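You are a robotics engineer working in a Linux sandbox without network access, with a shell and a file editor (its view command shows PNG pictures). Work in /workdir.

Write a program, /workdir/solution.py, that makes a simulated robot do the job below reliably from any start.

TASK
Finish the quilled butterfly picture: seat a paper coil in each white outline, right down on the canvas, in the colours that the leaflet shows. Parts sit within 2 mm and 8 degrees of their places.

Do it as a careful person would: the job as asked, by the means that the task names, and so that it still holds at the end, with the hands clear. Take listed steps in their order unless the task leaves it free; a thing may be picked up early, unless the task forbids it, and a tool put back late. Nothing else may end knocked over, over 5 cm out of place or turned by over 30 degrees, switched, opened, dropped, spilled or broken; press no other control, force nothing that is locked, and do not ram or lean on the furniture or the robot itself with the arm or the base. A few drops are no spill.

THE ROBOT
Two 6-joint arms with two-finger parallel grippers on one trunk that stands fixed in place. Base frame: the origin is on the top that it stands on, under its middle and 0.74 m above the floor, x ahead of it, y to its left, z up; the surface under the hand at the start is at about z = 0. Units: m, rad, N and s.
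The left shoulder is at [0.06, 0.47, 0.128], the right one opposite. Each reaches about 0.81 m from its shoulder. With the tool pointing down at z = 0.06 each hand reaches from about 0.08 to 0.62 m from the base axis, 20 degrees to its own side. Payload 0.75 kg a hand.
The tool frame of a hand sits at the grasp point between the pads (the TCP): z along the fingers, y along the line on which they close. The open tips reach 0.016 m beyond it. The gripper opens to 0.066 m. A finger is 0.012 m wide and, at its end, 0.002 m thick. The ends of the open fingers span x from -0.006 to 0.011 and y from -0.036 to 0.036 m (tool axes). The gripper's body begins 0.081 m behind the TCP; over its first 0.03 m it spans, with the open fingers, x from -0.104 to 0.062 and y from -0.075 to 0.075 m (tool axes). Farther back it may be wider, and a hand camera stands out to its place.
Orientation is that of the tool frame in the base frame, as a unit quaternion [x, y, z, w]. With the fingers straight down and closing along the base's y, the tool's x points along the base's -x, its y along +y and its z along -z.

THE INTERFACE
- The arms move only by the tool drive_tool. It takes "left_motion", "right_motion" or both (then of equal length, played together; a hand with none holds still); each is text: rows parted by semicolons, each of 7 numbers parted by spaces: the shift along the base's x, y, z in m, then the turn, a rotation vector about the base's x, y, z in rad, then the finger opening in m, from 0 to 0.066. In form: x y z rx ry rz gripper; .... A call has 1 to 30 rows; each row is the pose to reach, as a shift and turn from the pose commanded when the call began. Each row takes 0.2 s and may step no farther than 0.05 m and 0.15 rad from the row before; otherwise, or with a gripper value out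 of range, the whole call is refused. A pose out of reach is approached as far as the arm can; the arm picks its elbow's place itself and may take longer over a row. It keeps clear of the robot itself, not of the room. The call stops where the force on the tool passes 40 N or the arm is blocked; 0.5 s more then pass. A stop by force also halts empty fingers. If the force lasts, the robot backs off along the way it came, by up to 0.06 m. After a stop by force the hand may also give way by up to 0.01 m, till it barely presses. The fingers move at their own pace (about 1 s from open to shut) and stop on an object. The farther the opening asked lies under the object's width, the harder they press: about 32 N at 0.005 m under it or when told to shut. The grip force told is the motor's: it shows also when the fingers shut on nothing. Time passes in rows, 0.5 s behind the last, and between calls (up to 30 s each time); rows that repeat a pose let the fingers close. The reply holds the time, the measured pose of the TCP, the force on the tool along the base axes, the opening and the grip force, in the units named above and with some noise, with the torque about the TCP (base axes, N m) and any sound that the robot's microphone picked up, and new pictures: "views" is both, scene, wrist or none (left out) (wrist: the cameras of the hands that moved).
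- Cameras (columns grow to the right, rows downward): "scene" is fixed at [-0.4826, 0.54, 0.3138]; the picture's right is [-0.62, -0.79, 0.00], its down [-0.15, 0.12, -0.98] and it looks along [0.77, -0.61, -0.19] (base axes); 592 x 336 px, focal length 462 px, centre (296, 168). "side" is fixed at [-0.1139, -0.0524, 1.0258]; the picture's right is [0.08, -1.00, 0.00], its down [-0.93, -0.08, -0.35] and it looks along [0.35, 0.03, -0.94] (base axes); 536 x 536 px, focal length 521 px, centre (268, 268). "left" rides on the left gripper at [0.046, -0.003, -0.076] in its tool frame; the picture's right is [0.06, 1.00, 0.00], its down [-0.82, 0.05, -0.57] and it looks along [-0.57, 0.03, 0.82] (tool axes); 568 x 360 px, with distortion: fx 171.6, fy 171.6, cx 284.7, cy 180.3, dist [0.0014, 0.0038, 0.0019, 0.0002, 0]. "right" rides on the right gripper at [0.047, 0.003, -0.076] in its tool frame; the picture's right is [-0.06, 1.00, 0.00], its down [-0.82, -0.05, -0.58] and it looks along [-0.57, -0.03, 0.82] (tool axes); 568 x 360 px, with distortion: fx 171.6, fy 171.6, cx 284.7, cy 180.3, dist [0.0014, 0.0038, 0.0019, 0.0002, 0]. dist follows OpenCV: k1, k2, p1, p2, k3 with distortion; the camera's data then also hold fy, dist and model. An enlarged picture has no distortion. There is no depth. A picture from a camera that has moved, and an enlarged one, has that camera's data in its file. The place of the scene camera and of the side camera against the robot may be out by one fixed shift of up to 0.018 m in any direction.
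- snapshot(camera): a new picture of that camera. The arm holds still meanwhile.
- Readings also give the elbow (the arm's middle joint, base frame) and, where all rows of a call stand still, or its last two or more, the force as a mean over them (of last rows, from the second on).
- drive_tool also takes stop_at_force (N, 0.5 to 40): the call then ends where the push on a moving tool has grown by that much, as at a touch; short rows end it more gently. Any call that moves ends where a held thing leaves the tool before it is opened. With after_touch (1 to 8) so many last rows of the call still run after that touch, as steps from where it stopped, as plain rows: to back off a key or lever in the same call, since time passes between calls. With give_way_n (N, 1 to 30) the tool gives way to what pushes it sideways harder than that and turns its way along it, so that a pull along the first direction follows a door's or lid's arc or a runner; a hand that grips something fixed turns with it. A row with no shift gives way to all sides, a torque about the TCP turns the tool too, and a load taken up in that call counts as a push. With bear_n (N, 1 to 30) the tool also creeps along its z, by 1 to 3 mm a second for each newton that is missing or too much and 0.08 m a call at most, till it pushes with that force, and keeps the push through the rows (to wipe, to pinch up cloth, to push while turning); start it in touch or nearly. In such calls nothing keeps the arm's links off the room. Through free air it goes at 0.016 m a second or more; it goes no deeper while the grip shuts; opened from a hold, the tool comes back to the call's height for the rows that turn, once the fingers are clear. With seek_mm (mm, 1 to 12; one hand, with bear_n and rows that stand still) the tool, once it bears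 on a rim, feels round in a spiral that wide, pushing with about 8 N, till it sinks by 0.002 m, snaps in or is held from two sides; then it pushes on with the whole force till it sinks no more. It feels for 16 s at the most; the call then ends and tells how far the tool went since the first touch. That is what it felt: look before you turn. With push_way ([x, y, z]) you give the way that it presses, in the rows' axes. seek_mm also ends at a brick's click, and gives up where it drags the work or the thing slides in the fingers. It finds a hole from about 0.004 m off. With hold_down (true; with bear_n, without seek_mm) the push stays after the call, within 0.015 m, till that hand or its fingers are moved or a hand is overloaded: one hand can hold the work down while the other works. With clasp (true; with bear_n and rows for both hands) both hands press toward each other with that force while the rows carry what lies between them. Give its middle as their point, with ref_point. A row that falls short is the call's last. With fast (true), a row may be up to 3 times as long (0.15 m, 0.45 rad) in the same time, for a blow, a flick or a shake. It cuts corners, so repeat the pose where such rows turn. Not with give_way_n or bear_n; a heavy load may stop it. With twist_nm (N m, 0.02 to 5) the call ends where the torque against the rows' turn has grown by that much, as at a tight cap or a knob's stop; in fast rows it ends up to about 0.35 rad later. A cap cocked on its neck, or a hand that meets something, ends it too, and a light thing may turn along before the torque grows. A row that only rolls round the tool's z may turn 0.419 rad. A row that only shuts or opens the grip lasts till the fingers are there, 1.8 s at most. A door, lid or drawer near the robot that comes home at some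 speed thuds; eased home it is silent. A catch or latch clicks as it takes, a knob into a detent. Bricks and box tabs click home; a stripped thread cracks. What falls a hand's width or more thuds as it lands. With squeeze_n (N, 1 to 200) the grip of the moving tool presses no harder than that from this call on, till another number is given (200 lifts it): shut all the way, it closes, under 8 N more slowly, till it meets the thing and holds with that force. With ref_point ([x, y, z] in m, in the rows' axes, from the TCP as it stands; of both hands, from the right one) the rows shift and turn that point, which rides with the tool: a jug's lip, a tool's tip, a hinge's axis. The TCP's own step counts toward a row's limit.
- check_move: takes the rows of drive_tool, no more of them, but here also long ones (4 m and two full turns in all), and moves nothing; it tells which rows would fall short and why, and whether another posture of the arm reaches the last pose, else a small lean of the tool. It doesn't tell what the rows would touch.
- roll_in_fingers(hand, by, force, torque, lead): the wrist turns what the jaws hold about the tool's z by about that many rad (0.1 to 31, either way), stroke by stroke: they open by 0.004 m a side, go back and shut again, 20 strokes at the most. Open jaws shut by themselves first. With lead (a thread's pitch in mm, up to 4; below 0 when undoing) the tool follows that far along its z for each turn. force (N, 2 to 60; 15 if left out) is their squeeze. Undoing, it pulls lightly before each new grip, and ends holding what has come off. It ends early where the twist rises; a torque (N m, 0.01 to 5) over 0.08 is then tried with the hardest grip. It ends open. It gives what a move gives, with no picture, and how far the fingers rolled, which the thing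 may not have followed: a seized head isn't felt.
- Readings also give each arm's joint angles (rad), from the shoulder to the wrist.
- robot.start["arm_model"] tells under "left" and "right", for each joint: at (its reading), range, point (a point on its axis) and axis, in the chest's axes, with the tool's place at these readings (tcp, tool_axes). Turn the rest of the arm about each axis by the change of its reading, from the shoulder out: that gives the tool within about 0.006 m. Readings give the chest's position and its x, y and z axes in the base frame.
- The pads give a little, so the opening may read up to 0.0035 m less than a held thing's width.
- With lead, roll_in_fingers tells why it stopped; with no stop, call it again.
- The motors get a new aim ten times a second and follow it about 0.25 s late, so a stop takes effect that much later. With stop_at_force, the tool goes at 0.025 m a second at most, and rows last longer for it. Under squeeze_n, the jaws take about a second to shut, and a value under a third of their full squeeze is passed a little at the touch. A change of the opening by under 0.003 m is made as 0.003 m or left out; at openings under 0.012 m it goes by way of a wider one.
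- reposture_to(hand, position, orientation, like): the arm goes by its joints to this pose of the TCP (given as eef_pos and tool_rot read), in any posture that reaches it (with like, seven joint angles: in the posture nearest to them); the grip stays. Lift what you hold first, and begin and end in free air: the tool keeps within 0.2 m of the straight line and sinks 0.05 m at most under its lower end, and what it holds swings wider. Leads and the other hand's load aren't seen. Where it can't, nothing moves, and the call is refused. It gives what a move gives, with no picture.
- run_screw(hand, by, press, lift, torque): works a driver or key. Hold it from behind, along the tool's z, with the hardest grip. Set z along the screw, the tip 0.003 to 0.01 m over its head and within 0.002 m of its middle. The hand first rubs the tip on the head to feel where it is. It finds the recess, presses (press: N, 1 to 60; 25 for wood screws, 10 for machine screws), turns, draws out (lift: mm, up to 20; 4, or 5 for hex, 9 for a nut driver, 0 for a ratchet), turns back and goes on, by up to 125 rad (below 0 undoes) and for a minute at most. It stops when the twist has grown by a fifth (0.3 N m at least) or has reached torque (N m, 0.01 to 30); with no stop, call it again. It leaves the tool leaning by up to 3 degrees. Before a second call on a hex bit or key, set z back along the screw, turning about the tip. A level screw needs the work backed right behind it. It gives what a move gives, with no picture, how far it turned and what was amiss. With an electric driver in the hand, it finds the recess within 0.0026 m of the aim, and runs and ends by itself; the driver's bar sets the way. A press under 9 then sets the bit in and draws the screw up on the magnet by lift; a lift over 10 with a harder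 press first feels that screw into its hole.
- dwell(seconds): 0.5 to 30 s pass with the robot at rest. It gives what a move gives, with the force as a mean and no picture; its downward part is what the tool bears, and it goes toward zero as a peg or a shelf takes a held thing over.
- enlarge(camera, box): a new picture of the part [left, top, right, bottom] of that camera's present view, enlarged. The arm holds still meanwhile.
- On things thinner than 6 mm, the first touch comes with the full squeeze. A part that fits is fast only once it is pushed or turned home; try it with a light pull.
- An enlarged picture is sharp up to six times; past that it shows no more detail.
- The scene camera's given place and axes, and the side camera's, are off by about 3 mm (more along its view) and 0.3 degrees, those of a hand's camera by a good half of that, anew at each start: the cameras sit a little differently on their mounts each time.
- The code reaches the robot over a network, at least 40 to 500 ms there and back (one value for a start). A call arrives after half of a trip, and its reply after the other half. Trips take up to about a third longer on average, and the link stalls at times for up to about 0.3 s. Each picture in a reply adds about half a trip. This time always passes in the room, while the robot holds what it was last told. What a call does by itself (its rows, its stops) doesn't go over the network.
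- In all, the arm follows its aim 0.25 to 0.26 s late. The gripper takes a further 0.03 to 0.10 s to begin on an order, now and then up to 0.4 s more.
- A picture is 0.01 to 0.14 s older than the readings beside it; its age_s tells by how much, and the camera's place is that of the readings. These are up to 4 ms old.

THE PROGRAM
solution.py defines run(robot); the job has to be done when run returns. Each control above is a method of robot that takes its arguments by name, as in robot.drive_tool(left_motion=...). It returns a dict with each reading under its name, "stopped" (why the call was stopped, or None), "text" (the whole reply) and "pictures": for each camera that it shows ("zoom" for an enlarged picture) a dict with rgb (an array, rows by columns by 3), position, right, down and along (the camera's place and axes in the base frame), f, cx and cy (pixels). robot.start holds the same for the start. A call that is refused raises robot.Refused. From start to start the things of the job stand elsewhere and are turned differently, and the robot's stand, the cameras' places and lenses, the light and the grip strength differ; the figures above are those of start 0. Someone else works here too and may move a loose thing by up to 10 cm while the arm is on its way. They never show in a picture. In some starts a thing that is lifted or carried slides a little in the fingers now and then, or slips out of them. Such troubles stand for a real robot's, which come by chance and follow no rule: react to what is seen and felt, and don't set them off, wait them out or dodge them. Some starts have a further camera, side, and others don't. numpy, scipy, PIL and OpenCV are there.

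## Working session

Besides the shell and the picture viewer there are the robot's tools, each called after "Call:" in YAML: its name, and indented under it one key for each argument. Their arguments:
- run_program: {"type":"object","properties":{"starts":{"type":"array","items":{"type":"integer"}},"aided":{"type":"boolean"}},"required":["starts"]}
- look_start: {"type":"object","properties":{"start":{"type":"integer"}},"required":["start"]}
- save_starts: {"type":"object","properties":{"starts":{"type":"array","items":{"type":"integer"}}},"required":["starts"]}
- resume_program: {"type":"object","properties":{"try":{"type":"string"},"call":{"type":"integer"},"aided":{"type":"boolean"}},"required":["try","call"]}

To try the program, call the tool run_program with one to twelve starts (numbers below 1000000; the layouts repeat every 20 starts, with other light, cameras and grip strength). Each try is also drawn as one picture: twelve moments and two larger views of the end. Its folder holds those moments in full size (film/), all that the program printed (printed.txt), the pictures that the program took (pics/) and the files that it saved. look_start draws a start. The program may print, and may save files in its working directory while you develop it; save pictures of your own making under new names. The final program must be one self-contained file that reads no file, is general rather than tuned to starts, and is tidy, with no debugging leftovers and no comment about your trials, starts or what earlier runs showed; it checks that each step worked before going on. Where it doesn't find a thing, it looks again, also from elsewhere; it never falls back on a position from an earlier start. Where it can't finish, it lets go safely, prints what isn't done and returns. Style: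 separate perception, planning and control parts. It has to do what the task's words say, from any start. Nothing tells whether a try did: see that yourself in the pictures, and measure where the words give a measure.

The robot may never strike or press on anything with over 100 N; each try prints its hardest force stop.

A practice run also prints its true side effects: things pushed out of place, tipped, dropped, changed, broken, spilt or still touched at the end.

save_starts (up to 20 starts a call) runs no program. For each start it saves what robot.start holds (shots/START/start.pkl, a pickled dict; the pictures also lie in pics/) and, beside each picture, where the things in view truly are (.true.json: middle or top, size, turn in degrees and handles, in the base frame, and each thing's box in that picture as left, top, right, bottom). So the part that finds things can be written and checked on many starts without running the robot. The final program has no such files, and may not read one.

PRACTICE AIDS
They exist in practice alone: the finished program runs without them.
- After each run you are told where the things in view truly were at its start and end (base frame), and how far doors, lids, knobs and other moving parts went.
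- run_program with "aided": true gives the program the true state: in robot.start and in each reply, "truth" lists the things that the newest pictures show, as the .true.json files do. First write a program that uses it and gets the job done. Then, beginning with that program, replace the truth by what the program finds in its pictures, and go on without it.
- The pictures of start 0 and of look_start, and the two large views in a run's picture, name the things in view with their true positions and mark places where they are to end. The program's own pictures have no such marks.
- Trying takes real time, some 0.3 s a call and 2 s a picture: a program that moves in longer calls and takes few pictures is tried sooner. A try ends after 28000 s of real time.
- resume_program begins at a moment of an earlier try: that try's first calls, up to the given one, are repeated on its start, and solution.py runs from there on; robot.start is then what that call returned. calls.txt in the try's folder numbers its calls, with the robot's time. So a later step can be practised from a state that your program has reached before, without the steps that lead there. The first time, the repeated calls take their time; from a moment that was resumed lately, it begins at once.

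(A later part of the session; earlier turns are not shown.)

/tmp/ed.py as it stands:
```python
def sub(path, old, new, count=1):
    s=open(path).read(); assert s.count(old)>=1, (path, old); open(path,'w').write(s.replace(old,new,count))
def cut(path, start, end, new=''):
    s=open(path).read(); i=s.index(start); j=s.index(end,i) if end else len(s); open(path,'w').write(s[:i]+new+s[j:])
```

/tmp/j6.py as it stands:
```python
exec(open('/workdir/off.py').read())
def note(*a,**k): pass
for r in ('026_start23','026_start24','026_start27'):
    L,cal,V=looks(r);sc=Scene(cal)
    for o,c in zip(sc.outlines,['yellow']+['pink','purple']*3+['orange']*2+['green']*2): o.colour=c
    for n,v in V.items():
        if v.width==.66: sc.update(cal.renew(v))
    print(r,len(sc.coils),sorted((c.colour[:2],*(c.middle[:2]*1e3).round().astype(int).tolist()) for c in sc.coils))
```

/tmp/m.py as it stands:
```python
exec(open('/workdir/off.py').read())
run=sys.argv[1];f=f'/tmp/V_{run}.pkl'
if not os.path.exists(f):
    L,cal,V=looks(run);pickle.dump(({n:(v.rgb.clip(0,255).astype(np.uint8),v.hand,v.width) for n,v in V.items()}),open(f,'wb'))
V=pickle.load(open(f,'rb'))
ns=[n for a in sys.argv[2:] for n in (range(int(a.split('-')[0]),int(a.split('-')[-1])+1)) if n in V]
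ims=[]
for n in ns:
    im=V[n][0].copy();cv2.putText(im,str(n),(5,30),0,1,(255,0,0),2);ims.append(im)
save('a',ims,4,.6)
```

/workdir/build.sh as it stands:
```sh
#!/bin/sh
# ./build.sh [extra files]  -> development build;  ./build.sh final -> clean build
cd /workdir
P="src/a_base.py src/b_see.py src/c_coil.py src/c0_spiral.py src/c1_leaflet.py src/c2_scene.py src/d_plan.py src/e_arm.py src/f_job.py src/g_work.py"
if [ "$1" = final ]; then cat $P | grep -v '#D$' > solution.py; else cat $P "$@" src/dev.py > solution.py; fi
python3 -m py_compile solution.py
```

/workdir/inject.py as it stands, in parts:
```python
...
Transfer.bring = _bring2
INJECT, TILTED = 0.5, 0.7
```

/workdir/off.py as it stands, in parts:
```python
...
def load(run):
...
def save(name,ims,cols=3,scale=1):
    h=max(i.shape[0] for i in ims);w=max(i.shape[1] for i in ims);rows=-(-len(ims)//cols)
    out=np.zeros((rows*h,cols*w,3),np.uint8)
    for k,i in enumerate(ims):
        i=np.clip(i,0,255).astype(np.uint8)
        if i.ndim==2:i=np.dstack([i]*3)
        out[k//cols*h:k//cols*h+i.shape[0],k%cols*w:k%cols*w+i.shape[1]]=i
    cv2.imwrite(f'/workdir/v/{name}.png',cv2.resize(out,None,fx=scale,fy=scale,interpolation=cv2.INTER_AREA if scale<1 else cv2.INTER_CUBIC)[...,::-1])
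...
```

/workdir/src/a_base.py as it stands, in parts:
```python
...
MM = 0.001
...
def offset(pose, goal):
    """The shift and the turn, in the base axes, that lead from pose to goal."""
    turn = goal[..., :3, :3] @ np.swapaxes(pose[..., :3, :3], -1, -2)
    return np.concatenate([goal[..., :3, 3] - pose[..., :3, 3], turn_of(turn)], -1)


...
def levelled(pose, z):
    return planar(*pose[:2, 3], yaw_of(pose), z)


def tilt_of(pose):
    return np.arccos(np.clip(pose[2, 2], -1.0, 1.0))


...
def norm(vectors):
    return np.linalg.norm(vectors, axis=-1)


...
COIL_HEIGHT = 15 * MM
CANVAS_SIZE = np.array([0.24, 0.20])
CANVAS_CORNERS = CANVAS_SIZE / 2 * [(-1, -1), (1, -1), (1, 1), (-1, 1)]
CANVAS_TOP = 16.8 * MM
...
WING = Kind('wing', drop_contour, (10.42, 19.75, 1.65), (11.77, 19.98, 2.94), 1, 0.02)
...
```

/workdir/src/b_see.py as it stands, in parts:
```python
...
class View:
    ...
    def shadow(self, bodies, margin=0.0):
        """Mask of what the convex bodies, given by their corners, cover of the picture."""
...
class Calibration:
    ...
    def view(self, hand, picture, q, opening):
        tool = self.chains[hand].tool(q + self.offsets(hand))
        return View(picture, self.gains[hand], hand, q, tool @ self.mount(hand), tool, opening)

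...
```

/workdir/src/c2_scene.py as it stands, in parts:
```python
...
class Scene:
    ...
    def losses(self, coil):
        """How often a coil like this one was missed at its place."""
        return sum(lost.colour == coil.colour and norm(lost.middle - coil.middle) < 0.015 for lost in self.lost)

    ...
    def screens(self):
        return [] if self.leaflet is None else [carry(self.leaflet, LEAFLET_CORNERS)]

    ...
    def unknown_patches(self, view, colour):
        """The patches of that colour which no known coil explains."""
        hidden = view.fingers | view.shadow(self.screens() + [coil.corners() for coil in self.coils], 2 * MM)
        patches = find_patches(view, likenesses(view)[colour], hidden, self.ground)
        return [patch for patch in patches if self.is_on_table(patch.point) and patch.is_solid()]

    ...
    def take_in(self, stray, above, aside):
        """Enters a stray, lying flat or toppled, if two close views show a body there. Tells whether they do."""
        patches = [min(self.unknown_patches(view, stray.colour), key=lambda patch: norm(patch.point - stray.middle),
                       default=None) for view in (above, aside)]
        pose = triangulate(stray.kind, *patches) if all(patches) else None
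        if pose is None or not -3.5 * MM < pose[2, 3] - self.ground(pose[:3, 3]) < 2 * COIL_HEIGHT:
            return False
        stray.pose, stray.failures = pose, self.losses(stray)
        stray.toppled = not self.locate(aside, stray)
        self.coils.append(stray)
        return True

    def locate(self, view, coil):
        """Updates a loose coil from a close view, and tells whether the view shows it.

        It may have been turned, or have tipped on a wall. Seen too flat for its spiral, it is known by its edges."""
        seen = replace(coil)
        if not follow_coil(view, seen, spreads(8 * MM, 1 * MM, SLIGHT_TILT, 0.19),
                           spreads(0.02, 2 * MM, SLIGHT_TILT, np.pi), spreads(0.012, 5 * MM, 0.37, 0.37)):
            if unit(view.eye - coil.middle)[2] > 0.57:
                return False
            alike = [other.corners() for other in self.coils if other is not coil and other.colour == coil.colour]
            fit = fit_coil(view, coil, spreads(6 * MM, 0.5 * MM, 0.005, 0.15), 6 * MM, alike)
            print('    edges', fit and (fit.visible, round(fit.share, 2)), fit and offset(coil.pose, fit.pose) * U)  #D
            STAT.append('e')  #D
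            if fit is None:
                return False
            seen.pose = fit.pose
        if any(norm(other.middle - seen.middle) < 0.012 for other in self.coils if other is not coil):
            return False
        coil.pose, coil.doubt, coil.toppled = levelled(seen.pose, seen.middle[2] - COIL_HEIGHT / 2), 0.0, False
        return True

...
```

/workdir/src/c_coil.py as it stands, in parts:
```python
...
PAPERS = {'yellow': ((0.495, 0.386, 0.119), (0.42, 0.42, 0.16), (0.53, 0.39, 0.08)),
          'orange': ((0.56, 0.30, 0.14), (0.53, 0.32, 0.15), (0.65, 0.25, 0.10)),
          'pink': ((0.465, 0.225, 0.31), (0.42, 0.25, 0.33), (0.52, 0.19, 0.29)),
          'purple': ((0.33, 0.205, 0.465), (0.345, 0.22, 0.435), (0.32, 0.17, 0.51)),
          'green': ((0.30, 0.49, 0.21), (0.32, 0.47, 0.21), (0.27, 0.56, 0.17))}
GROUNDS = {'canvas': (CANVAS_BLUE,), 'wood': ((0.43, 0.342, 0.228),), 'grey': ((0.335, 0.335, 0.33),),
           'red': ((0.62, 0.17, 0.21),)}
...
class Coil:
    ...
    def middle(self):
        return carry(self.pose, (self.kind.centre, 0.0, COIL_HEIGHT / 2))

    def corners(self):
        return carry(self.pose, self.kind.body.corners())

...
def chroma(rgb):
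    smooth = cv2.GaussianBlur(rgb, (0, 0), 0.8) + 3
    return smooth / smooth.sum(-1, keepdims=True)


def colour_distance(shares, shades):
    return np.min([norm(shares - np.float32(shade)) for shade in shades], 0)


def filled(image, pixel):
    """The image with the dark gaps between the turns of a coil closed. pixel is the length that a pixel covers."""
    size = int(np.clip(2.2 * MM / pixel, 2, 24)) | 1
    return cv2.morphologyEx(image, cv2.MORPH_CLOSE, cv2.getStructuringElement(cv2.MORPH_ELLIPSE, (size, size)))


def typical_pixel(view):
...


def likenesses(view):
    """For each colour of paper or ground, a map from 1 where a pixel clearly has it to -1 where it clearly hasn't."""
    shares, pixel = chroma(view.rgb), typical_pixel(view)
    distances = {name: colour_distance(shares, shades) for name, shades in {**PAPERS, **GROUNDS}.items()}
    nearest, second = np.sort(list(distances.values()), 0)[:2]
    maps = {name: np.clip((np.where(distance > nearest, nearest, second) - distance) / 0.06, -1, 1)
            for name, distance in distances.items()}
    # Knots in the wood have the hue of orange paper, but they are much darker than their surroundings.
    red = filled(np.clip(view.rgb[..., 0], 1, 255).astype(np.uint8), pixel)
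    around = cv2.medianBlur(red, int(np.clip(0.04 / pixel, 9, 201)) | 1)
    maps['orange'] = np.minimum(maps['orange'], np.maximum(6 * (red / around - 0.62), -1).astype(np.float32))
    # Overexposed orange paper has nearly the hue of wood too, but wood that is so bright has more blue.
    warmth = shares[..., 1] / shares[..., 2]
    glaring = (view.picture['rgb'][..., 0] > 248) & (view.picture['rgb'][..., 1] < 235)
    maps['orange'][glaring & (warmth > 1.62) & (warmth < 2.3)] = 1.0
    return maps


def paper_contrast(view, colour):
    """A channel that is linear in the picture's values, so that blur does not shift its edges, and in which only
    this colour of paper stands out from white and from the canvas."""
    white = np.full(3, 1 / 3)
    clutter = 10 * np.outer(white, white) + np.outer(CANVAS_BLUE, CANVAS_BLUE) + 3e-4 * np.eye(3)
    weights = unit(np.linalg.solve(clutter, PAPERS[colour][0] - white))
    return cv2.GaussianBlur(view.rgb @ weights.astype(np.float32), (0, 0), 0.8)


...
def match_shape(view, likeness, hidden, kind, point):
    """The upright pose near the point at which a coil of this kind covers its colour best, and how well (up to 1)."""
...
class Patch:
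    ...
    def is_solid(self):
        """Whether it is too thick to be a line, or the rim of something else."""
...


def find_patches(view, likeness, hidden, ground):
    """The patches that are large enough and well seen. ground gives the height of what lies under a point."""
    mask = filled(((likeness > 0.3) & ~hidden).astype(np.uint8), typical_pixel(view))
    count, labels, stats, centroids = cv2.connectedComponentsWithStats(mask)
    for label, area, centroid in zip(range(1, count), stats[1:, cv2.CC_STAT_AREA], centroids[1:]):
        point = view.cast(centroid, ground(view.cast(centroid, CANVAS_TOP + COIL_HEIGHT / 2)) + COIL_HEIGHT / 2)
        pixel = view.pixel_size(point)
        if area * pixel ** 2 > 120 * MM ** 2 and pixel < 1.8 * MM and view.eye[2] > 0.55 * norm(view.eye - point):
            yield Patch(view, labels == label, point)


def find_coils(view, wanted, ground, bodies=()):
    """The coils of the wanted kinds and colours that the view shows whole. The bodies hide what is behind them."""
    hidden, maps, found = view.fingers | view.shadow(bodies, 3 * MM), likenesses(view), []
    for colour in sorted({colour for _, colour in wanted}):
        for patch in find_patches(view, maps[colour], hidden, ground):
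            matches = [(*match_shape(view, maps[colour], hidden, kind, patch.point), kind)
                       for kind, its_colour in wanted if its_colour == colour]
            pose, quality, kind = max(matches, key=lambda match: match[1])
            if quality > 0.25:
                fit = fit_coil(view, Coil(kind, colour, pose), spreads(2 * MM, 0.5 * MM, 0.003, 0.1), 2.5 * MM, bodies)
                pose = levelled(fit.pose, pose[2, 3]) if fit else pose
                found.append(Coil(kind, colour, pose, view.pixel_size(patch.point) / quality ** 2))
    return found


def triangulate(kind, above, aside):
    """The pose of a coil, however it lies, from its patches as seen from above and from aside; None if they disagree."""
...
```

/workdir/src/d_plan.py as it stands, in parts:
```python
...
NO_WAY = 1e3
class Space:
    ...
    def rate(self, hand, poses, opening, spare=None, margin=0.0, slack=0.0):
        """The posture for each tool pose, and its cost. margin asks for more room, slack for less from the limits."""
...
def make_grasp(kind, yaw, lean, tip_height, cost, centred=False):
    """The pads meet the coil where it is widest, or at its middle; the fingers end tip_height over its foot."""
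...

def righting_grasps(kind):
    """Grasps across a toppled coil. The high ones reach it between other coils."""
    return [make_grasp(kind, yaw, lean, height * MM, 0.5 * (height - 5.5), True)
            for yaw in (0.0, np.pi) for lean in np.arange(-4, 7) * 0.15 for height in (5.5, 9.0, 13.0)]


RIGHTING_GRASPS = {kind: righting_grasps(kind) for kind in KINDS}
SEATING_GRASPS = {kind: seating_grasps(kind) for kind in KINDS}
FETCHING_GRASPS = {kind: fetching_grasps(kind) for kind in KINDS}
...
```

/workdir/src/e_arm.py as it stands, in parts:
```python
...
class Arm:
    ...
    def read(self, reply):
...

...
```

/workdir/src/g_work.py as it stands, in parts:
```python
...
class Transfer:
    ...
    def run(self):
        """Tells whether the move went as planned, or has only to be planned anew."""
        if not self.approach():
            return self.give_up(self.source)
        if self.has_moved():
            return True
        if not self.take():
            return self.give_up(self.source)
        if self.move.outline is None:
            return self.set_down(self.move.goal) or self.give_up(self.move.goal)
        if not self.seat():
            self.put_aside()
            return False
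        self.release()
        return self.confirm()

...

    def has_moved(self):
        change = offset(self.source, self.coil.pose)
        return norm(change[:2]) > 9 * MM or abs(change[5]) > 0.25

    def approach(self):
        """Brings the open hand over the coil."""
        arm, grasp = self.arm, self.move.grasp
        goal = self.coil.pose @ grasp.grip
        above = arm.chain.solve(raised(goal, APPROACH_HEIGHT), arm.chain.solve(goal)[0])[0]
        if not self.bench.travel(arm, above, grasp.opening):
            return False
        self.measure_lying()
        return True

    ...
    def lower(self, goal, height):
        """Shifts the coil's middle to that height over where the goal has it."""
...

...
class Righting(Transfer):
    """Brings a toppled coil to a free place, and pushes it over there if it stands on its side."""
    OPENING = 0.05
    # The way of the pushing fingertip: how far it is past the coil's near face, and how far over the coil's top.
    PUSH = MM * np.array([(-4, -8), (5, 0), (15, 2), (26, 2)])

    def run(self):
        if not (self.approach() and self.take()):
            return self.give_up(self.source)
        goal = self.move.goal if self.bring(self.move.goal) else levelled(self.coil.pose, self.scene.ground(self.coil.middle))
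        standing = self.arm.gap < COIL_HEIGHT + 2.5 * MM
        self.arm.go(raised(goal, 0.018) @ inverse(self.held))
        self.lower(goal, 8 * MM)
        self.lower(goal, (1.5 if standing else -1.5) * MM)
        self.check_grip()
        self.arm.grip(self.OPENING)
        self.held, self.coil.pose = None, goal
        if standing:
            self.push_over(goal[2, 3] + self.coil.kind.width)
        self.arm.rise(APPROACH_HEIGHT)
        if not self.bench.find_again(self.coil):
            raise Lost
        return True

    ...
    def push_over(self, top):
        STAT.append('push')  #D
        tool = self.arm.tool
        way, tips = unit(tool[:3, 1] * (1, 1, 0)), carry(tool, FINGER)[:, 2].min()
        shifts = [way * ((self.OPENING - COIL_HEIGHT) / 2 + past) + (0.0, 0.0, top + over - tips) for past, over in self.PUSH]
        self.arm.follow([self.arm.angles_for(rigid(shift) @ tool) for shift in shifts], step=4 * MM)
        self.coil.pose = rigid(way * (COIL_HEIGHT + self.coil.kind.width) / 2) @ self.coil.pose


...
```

```bash
cd /workdir && cat > /tmp/e4.py <<'E'
exec(open('/tmp/ed.py').read())
A,B,C,C0,C2,D,E_,F,G=['src/%s.py'%n for n in 'a_base b_see c_coil c0_spiral c2_scene d_plan e_arm f_job g_work'.split()]
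cut(C,"def likenesses(","def paper_contrast",'''def likeness_to(view, colour):
    """A map from 1 where a pixel clearly has that colour of paper to -1 where it clearly hasn't."""
    shares, pixel = chroma(view.rgb), typical_pixel(view)
    others = [shade for name, shades in {**PAPERS, **GROUNDS}.items() if name != colour for shade in shades]
    likeness = np.clip((colour_distance(shares, others) - colour_distance(shares, PAPERS[colour])) / 0.06, -1, 1)
    if colour == 'orange' and pixel > 0.5 * MM:
        # From afar, knots in the wood look like orange paper, but they are much darker than their surroundings.
        red = filled(np.clip(view.rgb[..., 0], 1, 255).astype(np.uint8), pixel)
        around = cv2.medianBlur(red, int(max(0.04 / pixel, 9)) | 1)
        likeness = np.minimum(likeness, np.maximum(6 * (red / around - 0.62), -1).astype(np.float32))
    return likeness


def orange_glare(view):
    """Where the smooth side of an orange coil glares. It then has nearly the hue of bright wood, but less blue."""
    shares = chroma(view.rgb)
    return (view.picture['rgb'][..., 0] > 200) & (shares[..., 1] > 1.57 * shares[..., 2]) & (shares[..., 1] < 0.37)


''')
sub(C,'''def find_patches(view, likeness, hidden, ground):
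    """The patches that are large enough and well seen. ground gives the height of what lies under a point."""
    mask = filled(((likeness > 0.3) & ~hidden).astype(np.uint8), typical_pixel(view))
''','''def find_patches(view, paper, ground):
    """The patches in a mask that are large enough and well seen. ground gives the height of what lies under a point."""
    mask = filled(paper.astype(np.uint8), typical_pixel(view))
''')
sub(C,"    hidden, maps, found = view.fingers | view.shadow(bodies, 3 * MM), likenesses(view), []\n","    hidden, found = view.fingers | view.shadow(bodies, 3 * MM), []\n")
sub(C,'''        for patch in find_patches(view, maps[colour], hidden, ground):
            matches = [(*match_shape(view, maps[colour], hidden''','''        likeness = likeness_to(view, colour)
        for patch in find_patches(view, (likeness > 0.3) & ~hidden, ground):
            matches = [(*match_shape(view, likeness, hidden''')
sub(C2,'''        hidden = view.fingers | view.shadow(self.screens() + [coil.corners() for coil in self.coils], 2 * MM)
        patches = find_patches(view, likenesses(view)[colour], hidden, self.ground)
''','''        known = self.screens() + [coil.corners() for coil in self.coils if coil.colour == colour]
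        paper = (likeness_to(view, colour) > 0.2) | (orange_glare(view) & (colour == 'orange'))
        patches = find_patches(view, paper & ~view.fingers & ~view.shadow(known, 2 * MM), self.ground)
''')
sub(C2,'''        coil.pose, coil.doubt, coil.toppled = levelled(seen.pose, seen.middle[2] - COIL_HEIGHT / 2), 0.0, False
''','''        coil.pose = seen.pose if tilt_of(seen.pose) > 0.12 else levelled(seen.pose, seen.middle[2] - COIL_HEIGHT / 2)
        coil.doubt, coil.toppled = 0.0, False
''')
cut(D,"def righting_grasps(","RIGHTING_GRASPS =",'''def righting_grasps(kind):
    """Grasps across a toppled coil. The high and the narrow ones reach it between other coils."""
    grasps = [make_grasp(kind, yaw, lean, height * MM, 0.5 * (height - 5.5), True)
              for yaw in (0.0, np.pi) for lean in np.arange(-4, 7) * 0.15 for height in (5.5, 9.0, 12.5, 16.0)]
    return grasps + [replace(grasp, opening=COIL_HEIGHT + 8 * MM, cost=grasp.cost + 2) for grasp in grasps]


''')
sub(G,'''        if self.has_moved():
''','''        if self.is_outdated():
''')
cut(G,"    def has_moved(self):","    def approach",'''    def is_outdated(self):
        """Whether the coil lies so differently from the plan that the grasp has to be chosen anew."""
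        change, grasp = offset(self.source, self.coil.pose), self.move.grasp
        cost = self.space.rate(self.arm.hand, (self.coil.pose @ grasp.grip)[None], grasp.opening, self.coil, slack=0.06)[1]
        return norm(change[:2]) > 9 * MM or norm(change[3:5]) > 0.1 or abs(change[5]) > 0.25 or cost[0] >= NO_WAY

''')
sub(G,"[(-4, -8), (5, 0), (15, 2), (26, 2)]","[(-4, -12), (5, -3), (15, 0), (26, 0)]")
sub(G,"shifts = [way * ((self.OPENING - COIL_HEIGHT) / 2 + past)","shifts = [way * ((self.OPENING - COIL_HEIGHT) / 2 + past)")
E
python3 /tmp/e4.py && ./build.sh inject.py && cat > /tmp/j8.py <<'E'
exec(open('/workdir/off.py').read())
def note(*a,**k): pass
def ncall(): return 0
V=pickle.load(open('/tmp/s34.pkl','rb'));V2,_=pickle.load(open('/tmp/s33.pkl','rb'))
def P(v,g):
    paper=(likeness_to(v,'orange')>.2)|orange_glare(v)
    return [p for p in find_patches(v,paper&~v.fingers,lambda p:g) if p.is_solid()],paper
ims=[]
for W,g,pairs in((V,0,((335,337),(359,361),(382,384),(386,388),(392,394))),(V2,CANVAS_TOP,((220,222),(226,228)))):
    for a,b in pairs:
        ps=[P(W[n],g) for n in (a,b)];print(a,[len(p[0]) for p in ps],end=' ')
        triangulate(WING,*[min(p[0],key=lambda q:norm(q.point-W[a].point)) for p in ps]);ims+=[p[1]*255 for p in ps]
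for W,n in((V,380),(V,390),(V,396),(V,399),(V2,218),(V2,371)):
    ps,m=P(W[n],0);print(n,[p.point*1e3 for p in ps]);ims.append(m*255)
save('a',ims,5,.45)
E
python3 /tmp/j8.py; python3 /tmp/j6.py
```

```text
335 [1, 2]     triangulated [  87.559 -213.163    6.987] miss 0.0 yaw 102 widths 16.5 25.0
359 [1, 2]     triangulated [ 135.039 -235.329    8.826] miss 0.3 yaw 123 widths 16.3 25.1
382 [1, 1]     triangulated [ 151.401 -238.512    4.301] miss 2.1 yaw 0 widths 17.0 32.8
386 [2, 1]     triangulated [ 151.879 -239.89     5.58 ] miss 0.9 yaw 0 widths 17.3 32.3
392 [1, 3]     triangulated [ 151.124 -239.357    8.159] miss 2.3 yaw 0 widths 16.6 31.6
220 [1, 2]     triangulated [396.593 -38.344  26.135] miss 1.9 yaw 93 widths 17.2 34.0
226 [1, 1]     triangulated [396.929 -38.445  26.087] miss 1.6 yaw 93 widths 17.3 34.0
380 [array([ 151.91 , -239.293,    7.5  ])]
390 [array([ 151.149, -237.95 ,    7.5  ])]
396 [array([330.78, -30.88,   7.5 ])]
399 []
218 [array([ 368.046, -235.03 ,    7.5  ]), array([ 385.727, -221.737,    7.5  ]), array([402.915, -39.742,   7.5  ]), array([ 695.361, -110.696,    7.5  ])]
371 [array([ 290.209, -133.402,    7.5  ]), array([ 366.076, -173.832,    7.5  ]), array([373.098, -35.412,   7.5  ]), array([398.708, -48.197,   7.5  ])]
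026_start23 11 [('gr', 401, -389), ('gr', 469, -231), ('or', 97, -219), ('or', 364, -175), ('pi', 98, 188), ('pi', 197, -269), ('pi', 400, 252), ('pu', 248, -194), ('pu', 296, 336), ('pu', 481, 114), ('ye', 183, 195)]
026_start24 11 [('gr', 343, -217), ('gr', 435, -319), ('or', 199, -230), ('or', 222, -157), ('pi', 78, 294), ('pi', 406, 293), ('pi', 430, -210), ('pu', 266, -220), ('pu', 369, 226), ('pu', 464, 142), ('ye', 189, 183)]
026_start27 12 [('gr', 222, -325), ('gr', 287, -226), ('or', 20, -330), ('or', 208, -256), ('or', 493, -184), ('pi', 253, -435), ('pi', 317, 162), ('pi', 438, 216), ('pu', 12, -203), ('pu', 339, 303), ('pu', 342, 239), ('ye', 202, 169)]
```

View /workdir/v/a.png

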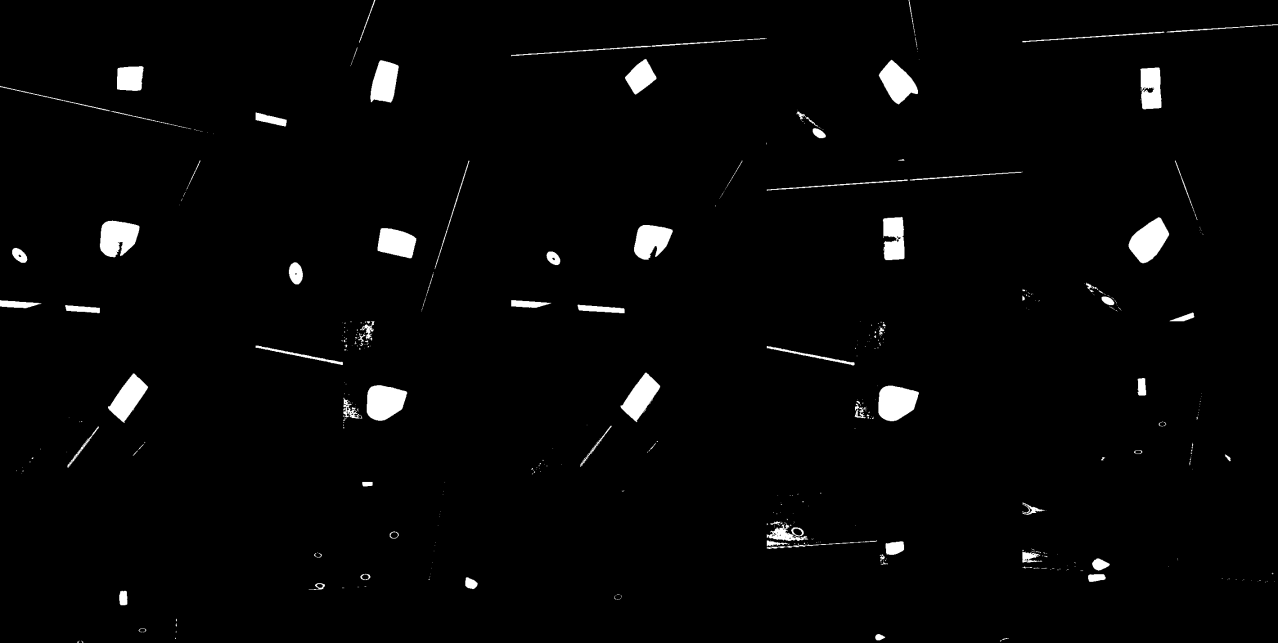

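```bash
cd /workdir && cat > /tmp/e5.py <<'E'
exec(open('/tmp/ed.py').read())
A,B,C,C0,C2,D,E_,F,G=['src/%s.py'%n for n in 'a_base b_see c_coil c0_spiral c2_scene d_plan e_arm f_job g_work'.split()]
sub(C2,'''        if pose is None or not -3.5 * MM < pose[2, 3] - self.ground(pose[:3, 3]) < 2 * COIL_HEIGHT:
            return False
        stray.pose, stray.failures = pose, self.losses(stray)
''','''        if pose is None:
            return False
        ground = self.ground(replace(stray, pose=pose).middle)
        if not -5.5 * MM < pose[2, 3] - ground < 2 * COIL_HEIGHT:
            return False
        stray.pose = levelled(pose, ground + STANDING_RISE) if pose[2, 3] - ground < 8 * MM else pose
        stray.failures = self.losses(stray)
''')
sub(A,"CANVAS_SIZE = np","# How much higher the middle of a coil is when it stands on its side.\nSTANDING_RISE = 2 * MM\nCANVAS_SIZE = np")
sub(G,"self.lower(goal, (1.5 if standing else -1.5) * MM)","self.lower(goal, standing * STANDING_RISE - 1 * MM)")
E
python3 /tmp/e5.py && sed -i 's/INJECT, TILTED = 0.5, 0.7/INJECT, TILTED = 0.5, 1.0/' inject.py && ./build.sh inject.py
```

```text
(no output)
```

Call:
run_program:
  starts: [38,39,28,1,2]

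```text
start 38: the program ran to its end; ended at 641 s after 439 calls; force stops 0; side effects: none; picture: runs/033_start38/film.png
truly, at the start (base frame, m): round coil middle [0.42, 0.268, 0.008], turned -118.0 degrees; petal coil middle [0.578, 0.295, 0.008], turned -54.0 degrees; petal coil middle [0.429, 0.33, 0.008], turned 31.0 degrees; petal coil middle [0.138, -0.024, 0.008], turned -111.0 degrees; petal coil middle [0.262, 0.277, 0.008], turned -170.0 degrees; petal coil middle [0.155, -0.304, 0.008], turned -139.0 degrees; petal coil middle [0.465, 0.203, 0.008], turned -100.0 degrees; leaf coil middle [0.426, -0.132, 0.008], turned -102.0 degrees; leaf coil middle [0.523, -0.28, 0.008], turned -139.0 degrees; wing coil middle [0.252, -0.122, 0.008], turned -146.0 degrees; wing coil middle [0.326, -0.236, 0.008], turned -22.0 degrees; outlined canvas middle [0.33, 0.07, 0.011], turned -90.0 degrees; leaflet middle [0.639, 0.025, 0.133], turned -77.0 degrees
truly, at the end (base frame, m): round coil middle [0.351, 0.112, 0.025], turned 152.0 degrees; petal coil middle [0.331, 0.147, 0.025], turned 119.0 degrees; petal coil middle [0.331, 0.075, 0.025], turned -120.0 degrees; petal coil middle [0.373, 0.147, 0.025], turned 60.0 degrees; petal coil middle [0.373, 0.075, 0.025], turned -60.0 degrees; petal coil middle [0.309, 0.111, 0.025], turned -179.0 degrees; petal coil middle [0.393, 0.112, 0.025], turned 0.0 degrees; leaf coil middle [0.278, 0.023, 0.025], turned 125.0 degrees; leaf coil middle [0.254, 0.094, 0.025], turned -100.0 degrees; wing coil middle [0.366, -0.023, 0.025], turned -90.0 degrees; wing coil middle [0.382, 0.012, 0.025], turned 40.0 degrees; outlined canvas middle [0.33, 0.069, 0.011], turned -90.0 degrees; ribbon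 reel middle [0.675, -0.49, 0.011], turned -90.0 degrees
# DROP 83 [ 441.1   250.38   71.38   -0.74   -0.25 -161.62]
# DROP 122 [342.58 -17.24  71.25   0.47  -0.25 -37.8 ]
# CUT 183 stopped in row 1 (left hand): the held thing left the tool; the commanded pose is now the measured one []
# DROP 184 [342.35 -17.24  23.4  -15.08 -16.64 138.56]
# DROP 207 [ 349.21 -195.03   65.29    0.75   -0.4   168.1 ]
# | 49 r0 -1.1 | 69 p2 INJ0 LOST s | 87 p1 -0.2 | 107 l9 INJ0 LOST s | 125 l9 -0.3 | 145 p6 -0.3 | 167 l10 r LOST s x | 192 w7 INJ54 LOST s | 210 w7 LOST s x | 218 w> push | 236 p4 -0.5 | 258 p3 c -1.0 | 279 p2 0.4 | 298 w8 LOST s s | 305 p> | 322 p5 -0.0 | 342 w8 -0.2 | 362 l10 r 2.7 -1.0 | 397 w7 1.8 -0.2 | 426 || 439 calls

start 39: the program ran to its end; ended at 1196 s after 650 calls; force stops 0; side effects: none; picture: runs/033_start39/film.png
truly, at the start (base frame, m): round coil middle [0.182, 0.151, 0.008], turned 102.0 degrees; petal coil middle [0.343, 0.345, 0.008], turned -54.0 degrees; petal coil middle [0.154, 0.25, 0.008], turned -95.0 degrees; petal coil middle [0.049, -0.148, 0.008], turned -37.0 degrees; petal coil middle [0.316, 0.275, 0.008], turned -60.0 degrees; petal coil middle [0.251, -0.316, 0.008], turned 108.0 degrees; petal coil middle [0.4, 0.069, 0.008], turned -23.0 degrees; leaf coil middle [0.352, -0.262, 0.008], turned 60.0 degrees; leaf coil middle [0.497, -0.264, 0.008], turned 33.0 degrees; wing coil middle [0.289, -0.239, 0.008], turned -23.0 degrees; wing coil middle [0.07, -0.3, 0.008], turned 103.0 degrees; outlined canvas middle [0.23, -0.03, 0.011], turned -90.0 degrees; leaflet middle [0.567, -0.005, 0.133], turned -89.0 degrees; dye tub middle [0.66, 0.27, 0.027], turned -105.0 degrees
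truly, at the end (base frame, m): round coil middle [0.252, 0.013, 0.025], turned 17.0 degrees; petal coil middle [0.272, -0.023, 0.025], turned -60.0 degrees; petal coil middle [0.273, 0.049, 0.025], turned 60.0 degrees; petal coil middle [0.231, -0.024, 0.025], turned -120.0 degrees; petal coil middle [0.21, 0.012, 0.025], turned 180.0 degrees; petal coil middle [0.231, 0.05, 0.025], turned 120.0 degrees; petal coil middle [0.293, 0.013, 0.025], turned 0.0 degrees; leaf coil middle [0.177, -0.076, 0.025], turned -55.0 degrees; leaf coil middle [0.207, -0.02, 0.029], turned 52.0 degrees; wing coil middle [0.265, -0.123, 0.025], turned -90.0 degrees; wing coil middle [0.282, -0.085, 0.025], turned 40.0 degrees; quilling class sign middle [0.63, 0.42, 0.036], turned -74.0 degrees; ribbon reel middle [0.575, -0.59, 0.011], turned -90.0 degrees; varnish tub middle [0.63, -0.49, 0.04], turned -90.0 degrees; dye tub middle [0.585, 0.605, 0.027], turned -60.0 degrees; dye tub middle [0.625, 0.55, 0.027], turned -100.0 degrees
# DROP 62 [186.57 141.17  68.54  -0.11  -0.68  -5.63]
# DROP 141 [251.27  88.94  69.07   0.25  -1.09 -81.49]
# DROP 164 [ 287.52  -84.01   70.45    0.56   -0.13 -140.57]
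# DROP 204 [ 268.44 -242.33   67.22   -0.15   -1.32  -70.46]
# DROP 291 [363.88  37.91  67.65   0.71  -0.34 166.33]
# DROP 374 [233.3  -31.25  72.83  -0.53   0.12  83.93]
# DROP 432 [ 274.35 -145.03   69.11   -0.53   -0.4   112.68]
# CUT 599 stopped in row 2 (left hand): the held thing left the tool; the commanded pose is now the measured one []
Not done: a leaf outline has no coil.
# | 47 r0 INJ0 LOST s | 65 r0 0.3 | 84 p1 -0.2 | 103 p5 -0.2 | 123 p3 INJ54 LOST s | 144 l9 LOST s | 149 w7 INJ-54 LOST s | 167 p3 0.5 | 187 p4 INJ54 LOST s | 207 l9 -0.6 | 226 w8 LOST s x | 234 w> push | 250 p4 LOST s x | 258 p> push | 275 p2 INJ0 LOST s | 295 p2 r -0.4 | 318 p6 -0.5 | 340 l> | 358 l10 INJ-54 LOST s | 378 w> | 395 w7 -0.1 | 415 l> | 417 w8 INJ54 LOST s | 435 w8 LOST s x x s x s s | 460 w8 LOST s s s s x s s s s s s s s s s x s x | 505 p4 3.4 0.0 | 535 w> push | 551 w8 -0.0 c | 572 s s x | 593 l> LOST s x s x s s s x | 626 | 636 || 650 calls

start 28: the program ran to its end; ended at 913 s after 498 calls; force stops 0; side effects: none; picture: runs/033_start28/film.png
truly, at the start (base frame, m): round coil middle [0.366, 0.119, 0.008], turned 112.0 degrees; petal coil middle [0.541, 0.171, 0.008], turned 34.0 degrees; petal coil middle [0.302, 0.113, 0.008], turned 60.0 degrees; petal coil middle [0.212, -0.257, 0.008], turned -8.0 degrees; petal coil middle [0.294, 0.186, 0.008], turned 133.0 degrees; petal coil middle [0.342, -0.519, 0.008], turned 39.0 degrees; petal coil middle [0.521, 0.064, 0.008], turned -91.0 degrees; leaf coil middle [0.497, -0.194, 0.008], turned 2.0 degrees; leaf coil middle [0.49, -0.303, 0.008], turned 141.0 degrees; wing coil middle [0.393, -0.332, 0.008], turned 114.0 degrees; wing coil middle [0.28, -0.334, 0.008], turned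 -20.0 degrees; outlined canvas middle [0.33, -0.08, 0.011], turned -90.0 degrees; leaflet middle [0.671, -0.102, 0.133], turned -93.0 degrees
truly, at the end (base frame, m): round coil middle [0.352, -0.038, 0.025], turned -158.0 degrees; petal coil middle [0.331, -0.001, 0.025], turned 120.0 degrees; petal coil middle [0.373, -0.002, 0.025], turned 60.0 degrees; petal coil middle [0.331, -0.074, 0.025], turned -120.0 degrees; petal coil middle [0.311, -0.038, 0.025], turned -180.0 degrees; petal coil middle [0.373, -0.073, 0.025], turned -60.0 degrees; petal coil middle [0.394, -0.037, 0.025], turned -1.0 degrees; leaf coil middle [0.255, -0.055, 0.025], turned -100.0 degrees; leaf coil middle [0.278, -0.126, 0.025], turned -55.0 degrees; wing coil middle [0.366, -0.173, 0.025], turned -90.0 degrees; wing coil middle [0.383, -0.136, 0.025], turned 40.0 degrees; outlined canvas middle [0.33, -0.08, 0.011], turned -90.0 degrees
# DROP 95 [ 369.1  -143.32   69.69   -0.33    0.1   -31.03]
# DROP 157 [ 421.83 -368.83   67.47   -0.47   -1.53  -32.19]
# DROP 221 [ 332.87   81.82   67.33    0.94    0.09 -120.69]
# DROP 239 [318.71  83.06  69.35  -0.49  -0.8  -55.45]
# DROP 324 [ 428.88  -29.49   64.44   -8.43  -24.83 -130.31]
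# DROP 461 [239.59  48.41  67.95  -0.76   0.5   39.43]
# s s s x | 59 r0 -0.6 | 79 l9 INJ0 LOST s | 99 l9 -0.4 | 120 w8 0.2 | 140 p1 INJ54 LOST s | 160 p6 -0.3 | 180 p1 LOST s x | 188 p> push | 206 p3 INJ0 LOST s | 224 p4 INJ-54 LOST s | 242 p5 LOST s x | 252 p> push | 268 p3 -0.5 | 287 p4 -0.0 | 308 p2 INJ0 LOST s | 329 l> | 349 w7 -0.5 | 368 l10 -0.3 | 387 p> | 405 p2 1.2 | 426 p1 -1.5 | 445 p5 INJ0 LOST s | 465 p5 -0.1 | 485 c || 498 calls

start 1: the program ran to its end; ended at 1118 s after 613 calls; force stops 0; side effects: none; picture: runs/033_start1/film.png
truly, at the start (base frame, m): round coil middle [0.26, 0.214, 0.008], turned -163.0 degrees; petal coil middle [0.43, 0.324, 0.008], turned 156.0 degrees; petal coil middle [0.271, 0.338, 0.008], turned 109.0 degrees; petal coil middle [0.107, -0.221, 0.008], turned 42.0 degrees; petal coil middle [0.152, 0.255, 0.008], turned -92.0 degrees; petal coil middle [0.228, -0.362, 0.008], turned 21.0 degrees; petal coil middle [0.376, 0.205, 0.008], turned -134.0 degrees; leaf coil middle [0.245, -0.239, 0.008], turned -147.0 degrees; leaf coil middle [0.289, -0.361, 0.008], turned 85.0 degrees; wing coil middle [0.328, -0.207, 0.008], turned -174.0 degrees; wing coil middle [0.013, -0.241, 0.008], turned 10.0 degrees; outlined canvas middle [0.23, -0.03, 0.011], turned -90.0 degrees; leaflet middle [0.543, -0.092, 0.133], turned -87.0 degrees; dye tub middle [0.66, 0.27, 0.027], turned -105.0 degrees
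truly, at the end (base frame, m): round coil middle [0.252, 0.011, 0.025], turned 15.0 degrees; petal coil middle [0.21, 0.011, 0.025], turned -179.0 degrees; petal coil middle [0.274, 0.048, 0.025], turned 60.0 degrees; petal coil middle [0.232, -0.025, 0.025], turned -119.0 degrees; petal coil middle [0.232, 0.048, 0.025], turned 120.0 degrees; petal coil middle [0.274, -0.025, 0.025], turned -60.0 degrees; petal coil middle [0.295, 0.011, 0.025], turned 0.0 degrees; leaf coil middle [0.179, -0.077, 0.025], turned 126.0 degrees; leaf coil middle [0.156, -0.006, 0.025], turned -100.0 degrees; wing coil middle [0.283, -0.088, 0.025], turned 40.0 degrees; wing coil middle [0.267, -0.124, 0.025], turned -90.0 degrees; varnish tub middle [0.63, -0.49, 0.04], turned -90.0 degrees; ribbon reel middle [0.575, -0.59, 0.011], turned -90.0 degrees; quilling class sign middle [0.63, 0.42, 0.036], turned -74.0 degrees; dye tub middle [0.585, 0.605, 0.027], turned -60.0 degrees; dye tub middle [0.625, 0.55, 0.027], turned -100.0 degrees
# DROP 63 [253.66  43.56  69.93  -0.24  -0.32 -75.27]
# DROP 146 [ 269.24   55.85   65.5     0.38    0.04 -120.4 ]
# DROP 165 [252.09   0.03  73.55  -1.57   0.71 114.79]
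# DROP 183 [292.1  106.71  67.54  -0.3   -0.71 -51.48]
# DROP 352 [226.49 -55.29  67.74  -0.02   0.58  83.49]
# DROP 389 [ 245.66 -154.95   69.17    0.31   -0.13   99.89]
# DROP 551 [ 302.78  124.78   68.18   -1.68   -0.37 -113.68]
# | 47 r0 INJ54 LOST s | 66 r0 LOST s x | 74 r> push | 90 r0 -1.3 | 110 p2 -0.3 | 132 p3 INJ0 LOST s | 150 p1 INJ54 LOST s | 168 p4 INJ54 LOST s | 186 l9 -0.4 | 206 w7 -0.6 | 228 p1 0.5 | 247 p3 -0.1 | 268 p5 LOST s x | 279 p> push | 296 p6 0.0 | 318 l> | 336 l10 INJ-54 LOST s | 356 w> | 373 w8 INJ-54 LOST s | 392 w8 LOST s x | 400 w> push | 417 p> LOST s x | 426 p> push | 444 l> LOST s x | 453 l> push LOST s x | 476 l> push | 494 p4 -0.7 | 513 w8 -0.1 | 535 p5 INJ0 LOST s | 555 p5 r 0.3 | 579 l10 c c 0.5 c | 598 || 613 calls

start 2: the program ran to its end; ended at 666 s after 420 calls; force stops 0; side effects: none; picture: runs/033_start2/film.png
truly, at the start (base frame, m): round coil middle [0.201, 0.142, 0.008], turned -11.0 degrees; petal coil middle [0.42, 0.323, 0.008], turned 89.0 degrees; petal coil middle [0.401, 0.21, 0.008], turned 77.0 degrees; petal coil middle [0.157, -0.15, 0.008], turned 67.0 degrees; petal coil middle [0.357, 0.339, 0.008], turned -91.0 degrees; petal coil middle [0.37, -0.294, 0.008], turned -94.0 degrees; petal coil middle [0.357, 0.149, 0.008], turned 180.0 degrees; leaf coil middle [0.453, -0.223, 0.008], turned 29.0 degrees; leaf coil middle [0.354, -0.383, 0.008], turned -20.0 degrees; wing coil middle [0.248, -0.206, 0.008], turned -176.0 degrees; wing coil middle [0.279, -0.403, 0.008], turned -64.0 degrees; outlined canvas middle [0.33, -0.03, 0.011], turned -90.0 degrees; leaflet middle [0.651, -0.027, 0.133], turned -83.0 degrees
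truly, at the end (base frame, m): round coil middle [0.353, 0.012, 0.025], turned -135.0 degrees; petal coil middle [0.311, 0.012, 0.025], turned -180.0 degrees; petal coil middle [0.374, 0.048, 0.025], turned 60.0 degrees; petal coil middle [0.394, 0.012, 0.025], turned 0.0 degrees; petal coil middle [0.332, 0.047, 0.025], turned 120.0 degrees; petal coil middle [0.374, -0.024, 0.025], turned -60.0 degrees; petal coil middle [0.332, -0.024, 0.025], turned -120.0 degrees; leaf coil middle [0.279, -0.077, 0.025], turned -55.0 degrees; leaf coil middle [0.256, -0.005, 0.025], turned -100.0 degrees; wing coil middle [0.384, -0.087, 0.025], turned 40.0 degrees; wing coil middle [0.366, -0.123, 0.025], turned -90.0 degrees; outlined canvas middle [0.331, -0.03, 0.011], turned -90.0 degrees
# DROP 65 [248.4   96.73  68.78  -0.15  -0.19 -27.89]
# DROP 169 [364.89 115.    69.84  -0.57  -1.35 -39.73]
# DROP 294 [ 327.22 -296.65   64.05   -0.25   -0.33  153.71]
# DROP 363 [ 212.3   -96.56   70.83   -0.85   -0.08 -126.55]
# | 49 r0 INJ54 LOST s s | 70 r0 LOST s x | 78 r> push | 95 r0 -1.1 | 114 p4 0.0 | 135 p5 0.4 | 154 p3 INJ-54 LOST s | 172 p3 -0.2 | 191 l9 | 196 l9 LOST s | 201 l9 -0.0 | 220 p1 0.4 | 240 w7 -0.1 | 260 w8 c 0.0 | 279 l10 INJ-54 LOST s | 298 l10 LOST s x | 308 l> push | 326 p6 0.2 | 347 p2 INJ-54 LOST s | 366 p2 c -0.5 | 387 l10 -0.5 | 407 c || 420 calls
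```

```bash
cd /workdir && awk '/^===== 415/,/^===== 417/' runs/033_start39/trace.txt | cut -c1-150; awk '/^===== 551/,0' runs/033_start39/trace.txt | grep -v "canvas\|seated\|lower" | cut -c1-150 | awk 'NR>12' | grep -v "0.[89][0-9] \[" | head -40; python3 /tmp/m.py 033_start39 377 417 586-626
```

```text
===== 415 right leaf green cost 6.97 None [206.04 -21.33  16.9    0.     0.    55.  ] [  0.02   0.14  22.37 132.   113.55  -9.92]
    417 spiral 0.60 False
    417 spiral 0.60 False
    417 spiral 0.74 [-7.29  1.58 -0.86  0.91 11.4  -1.02]
===== 417 right wing orange cost 0.00 8 [ 310.75 -201.5     0.7    -0.     -0.   -154.31] [  -1.     0.    24.5 -180.     0.     0. ]
    hover [  0.05   0.26 -16.43   0.12   0.     0.  ] tips 7.9
    569 contact [-0.61  0.27 -0.1   0.11  0.29 -0.03] foot -0.0
    574 spiral 0.79 [-0.04  0.21 -0.25 -0.53  0.03  0.  ]
    574 spiral 0.72 [-0.03 -0.56 -0.38 -0.32  0.5   0.49]
    574 spiral 0.73 [ 0.3   0.43 -0.46 -0.43 -0.24 -0.3 ]
    578 spiral 0.71 [-0.23  1.11 -0.74 -0.14  0.41  0.17]
    584 spiral 0.11 False
    584 spiral 0.00 False
    584 spiral 0.00 False
    triangulated [201.66 -23.67  23.83] miss 2.8 yaw 39 widths 30.1 64.0
    593 spiral 0.19 False
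    593 spiral 0.45 False
    593 spiral 0.60 False
===== 593 left leaf green cost 8.68 None [201.66 -23.67  18.9    0.     0.    39.  ] [  1.   0.  32.   0. 180.   0.]
    stage [ -1.04  -0.54 -17.2    0.07   0.11  -0.11]
    down [ 0.77  0.01 -0.42  0.05  0.14 -0.21]
# CUT 599 stopped in row 2 (left hand): the held thing left the tool; the commanded pose is now the measured one []
    grip 0.0 6.5
    triangulated [200.92 -21.91  25.7 ] miss 3.1 yaw 39 widths 28.1 63.2
    626 spiral 0.32 False
    626 spiral 0.36 False
    636 spiral 0.67 [ 0.07 -0.04  0.19 -0.4  -1.35  0.07]
    636 spiral 0.67 False
    636 spiral 0.67 False
    646 spiral 0.67 [ 0.03  0.13  0.92  0.17 -0.47 -0.02]
    646 spiral 0.67 False
    646 spiral 0.67 False
Not done: a leaf outline has no coil.
# | 47 r0 INJ0 LOST s | 65 r0 0.3 | 84 p1 -0.2 | 103 p5 -0.2 | 123 p3 INJ54 LOST s | 144 l9 LOST s | 149 w7 INJ-54 LOST s | 167 p3 0.5 | 187 p4 INJ54 
```

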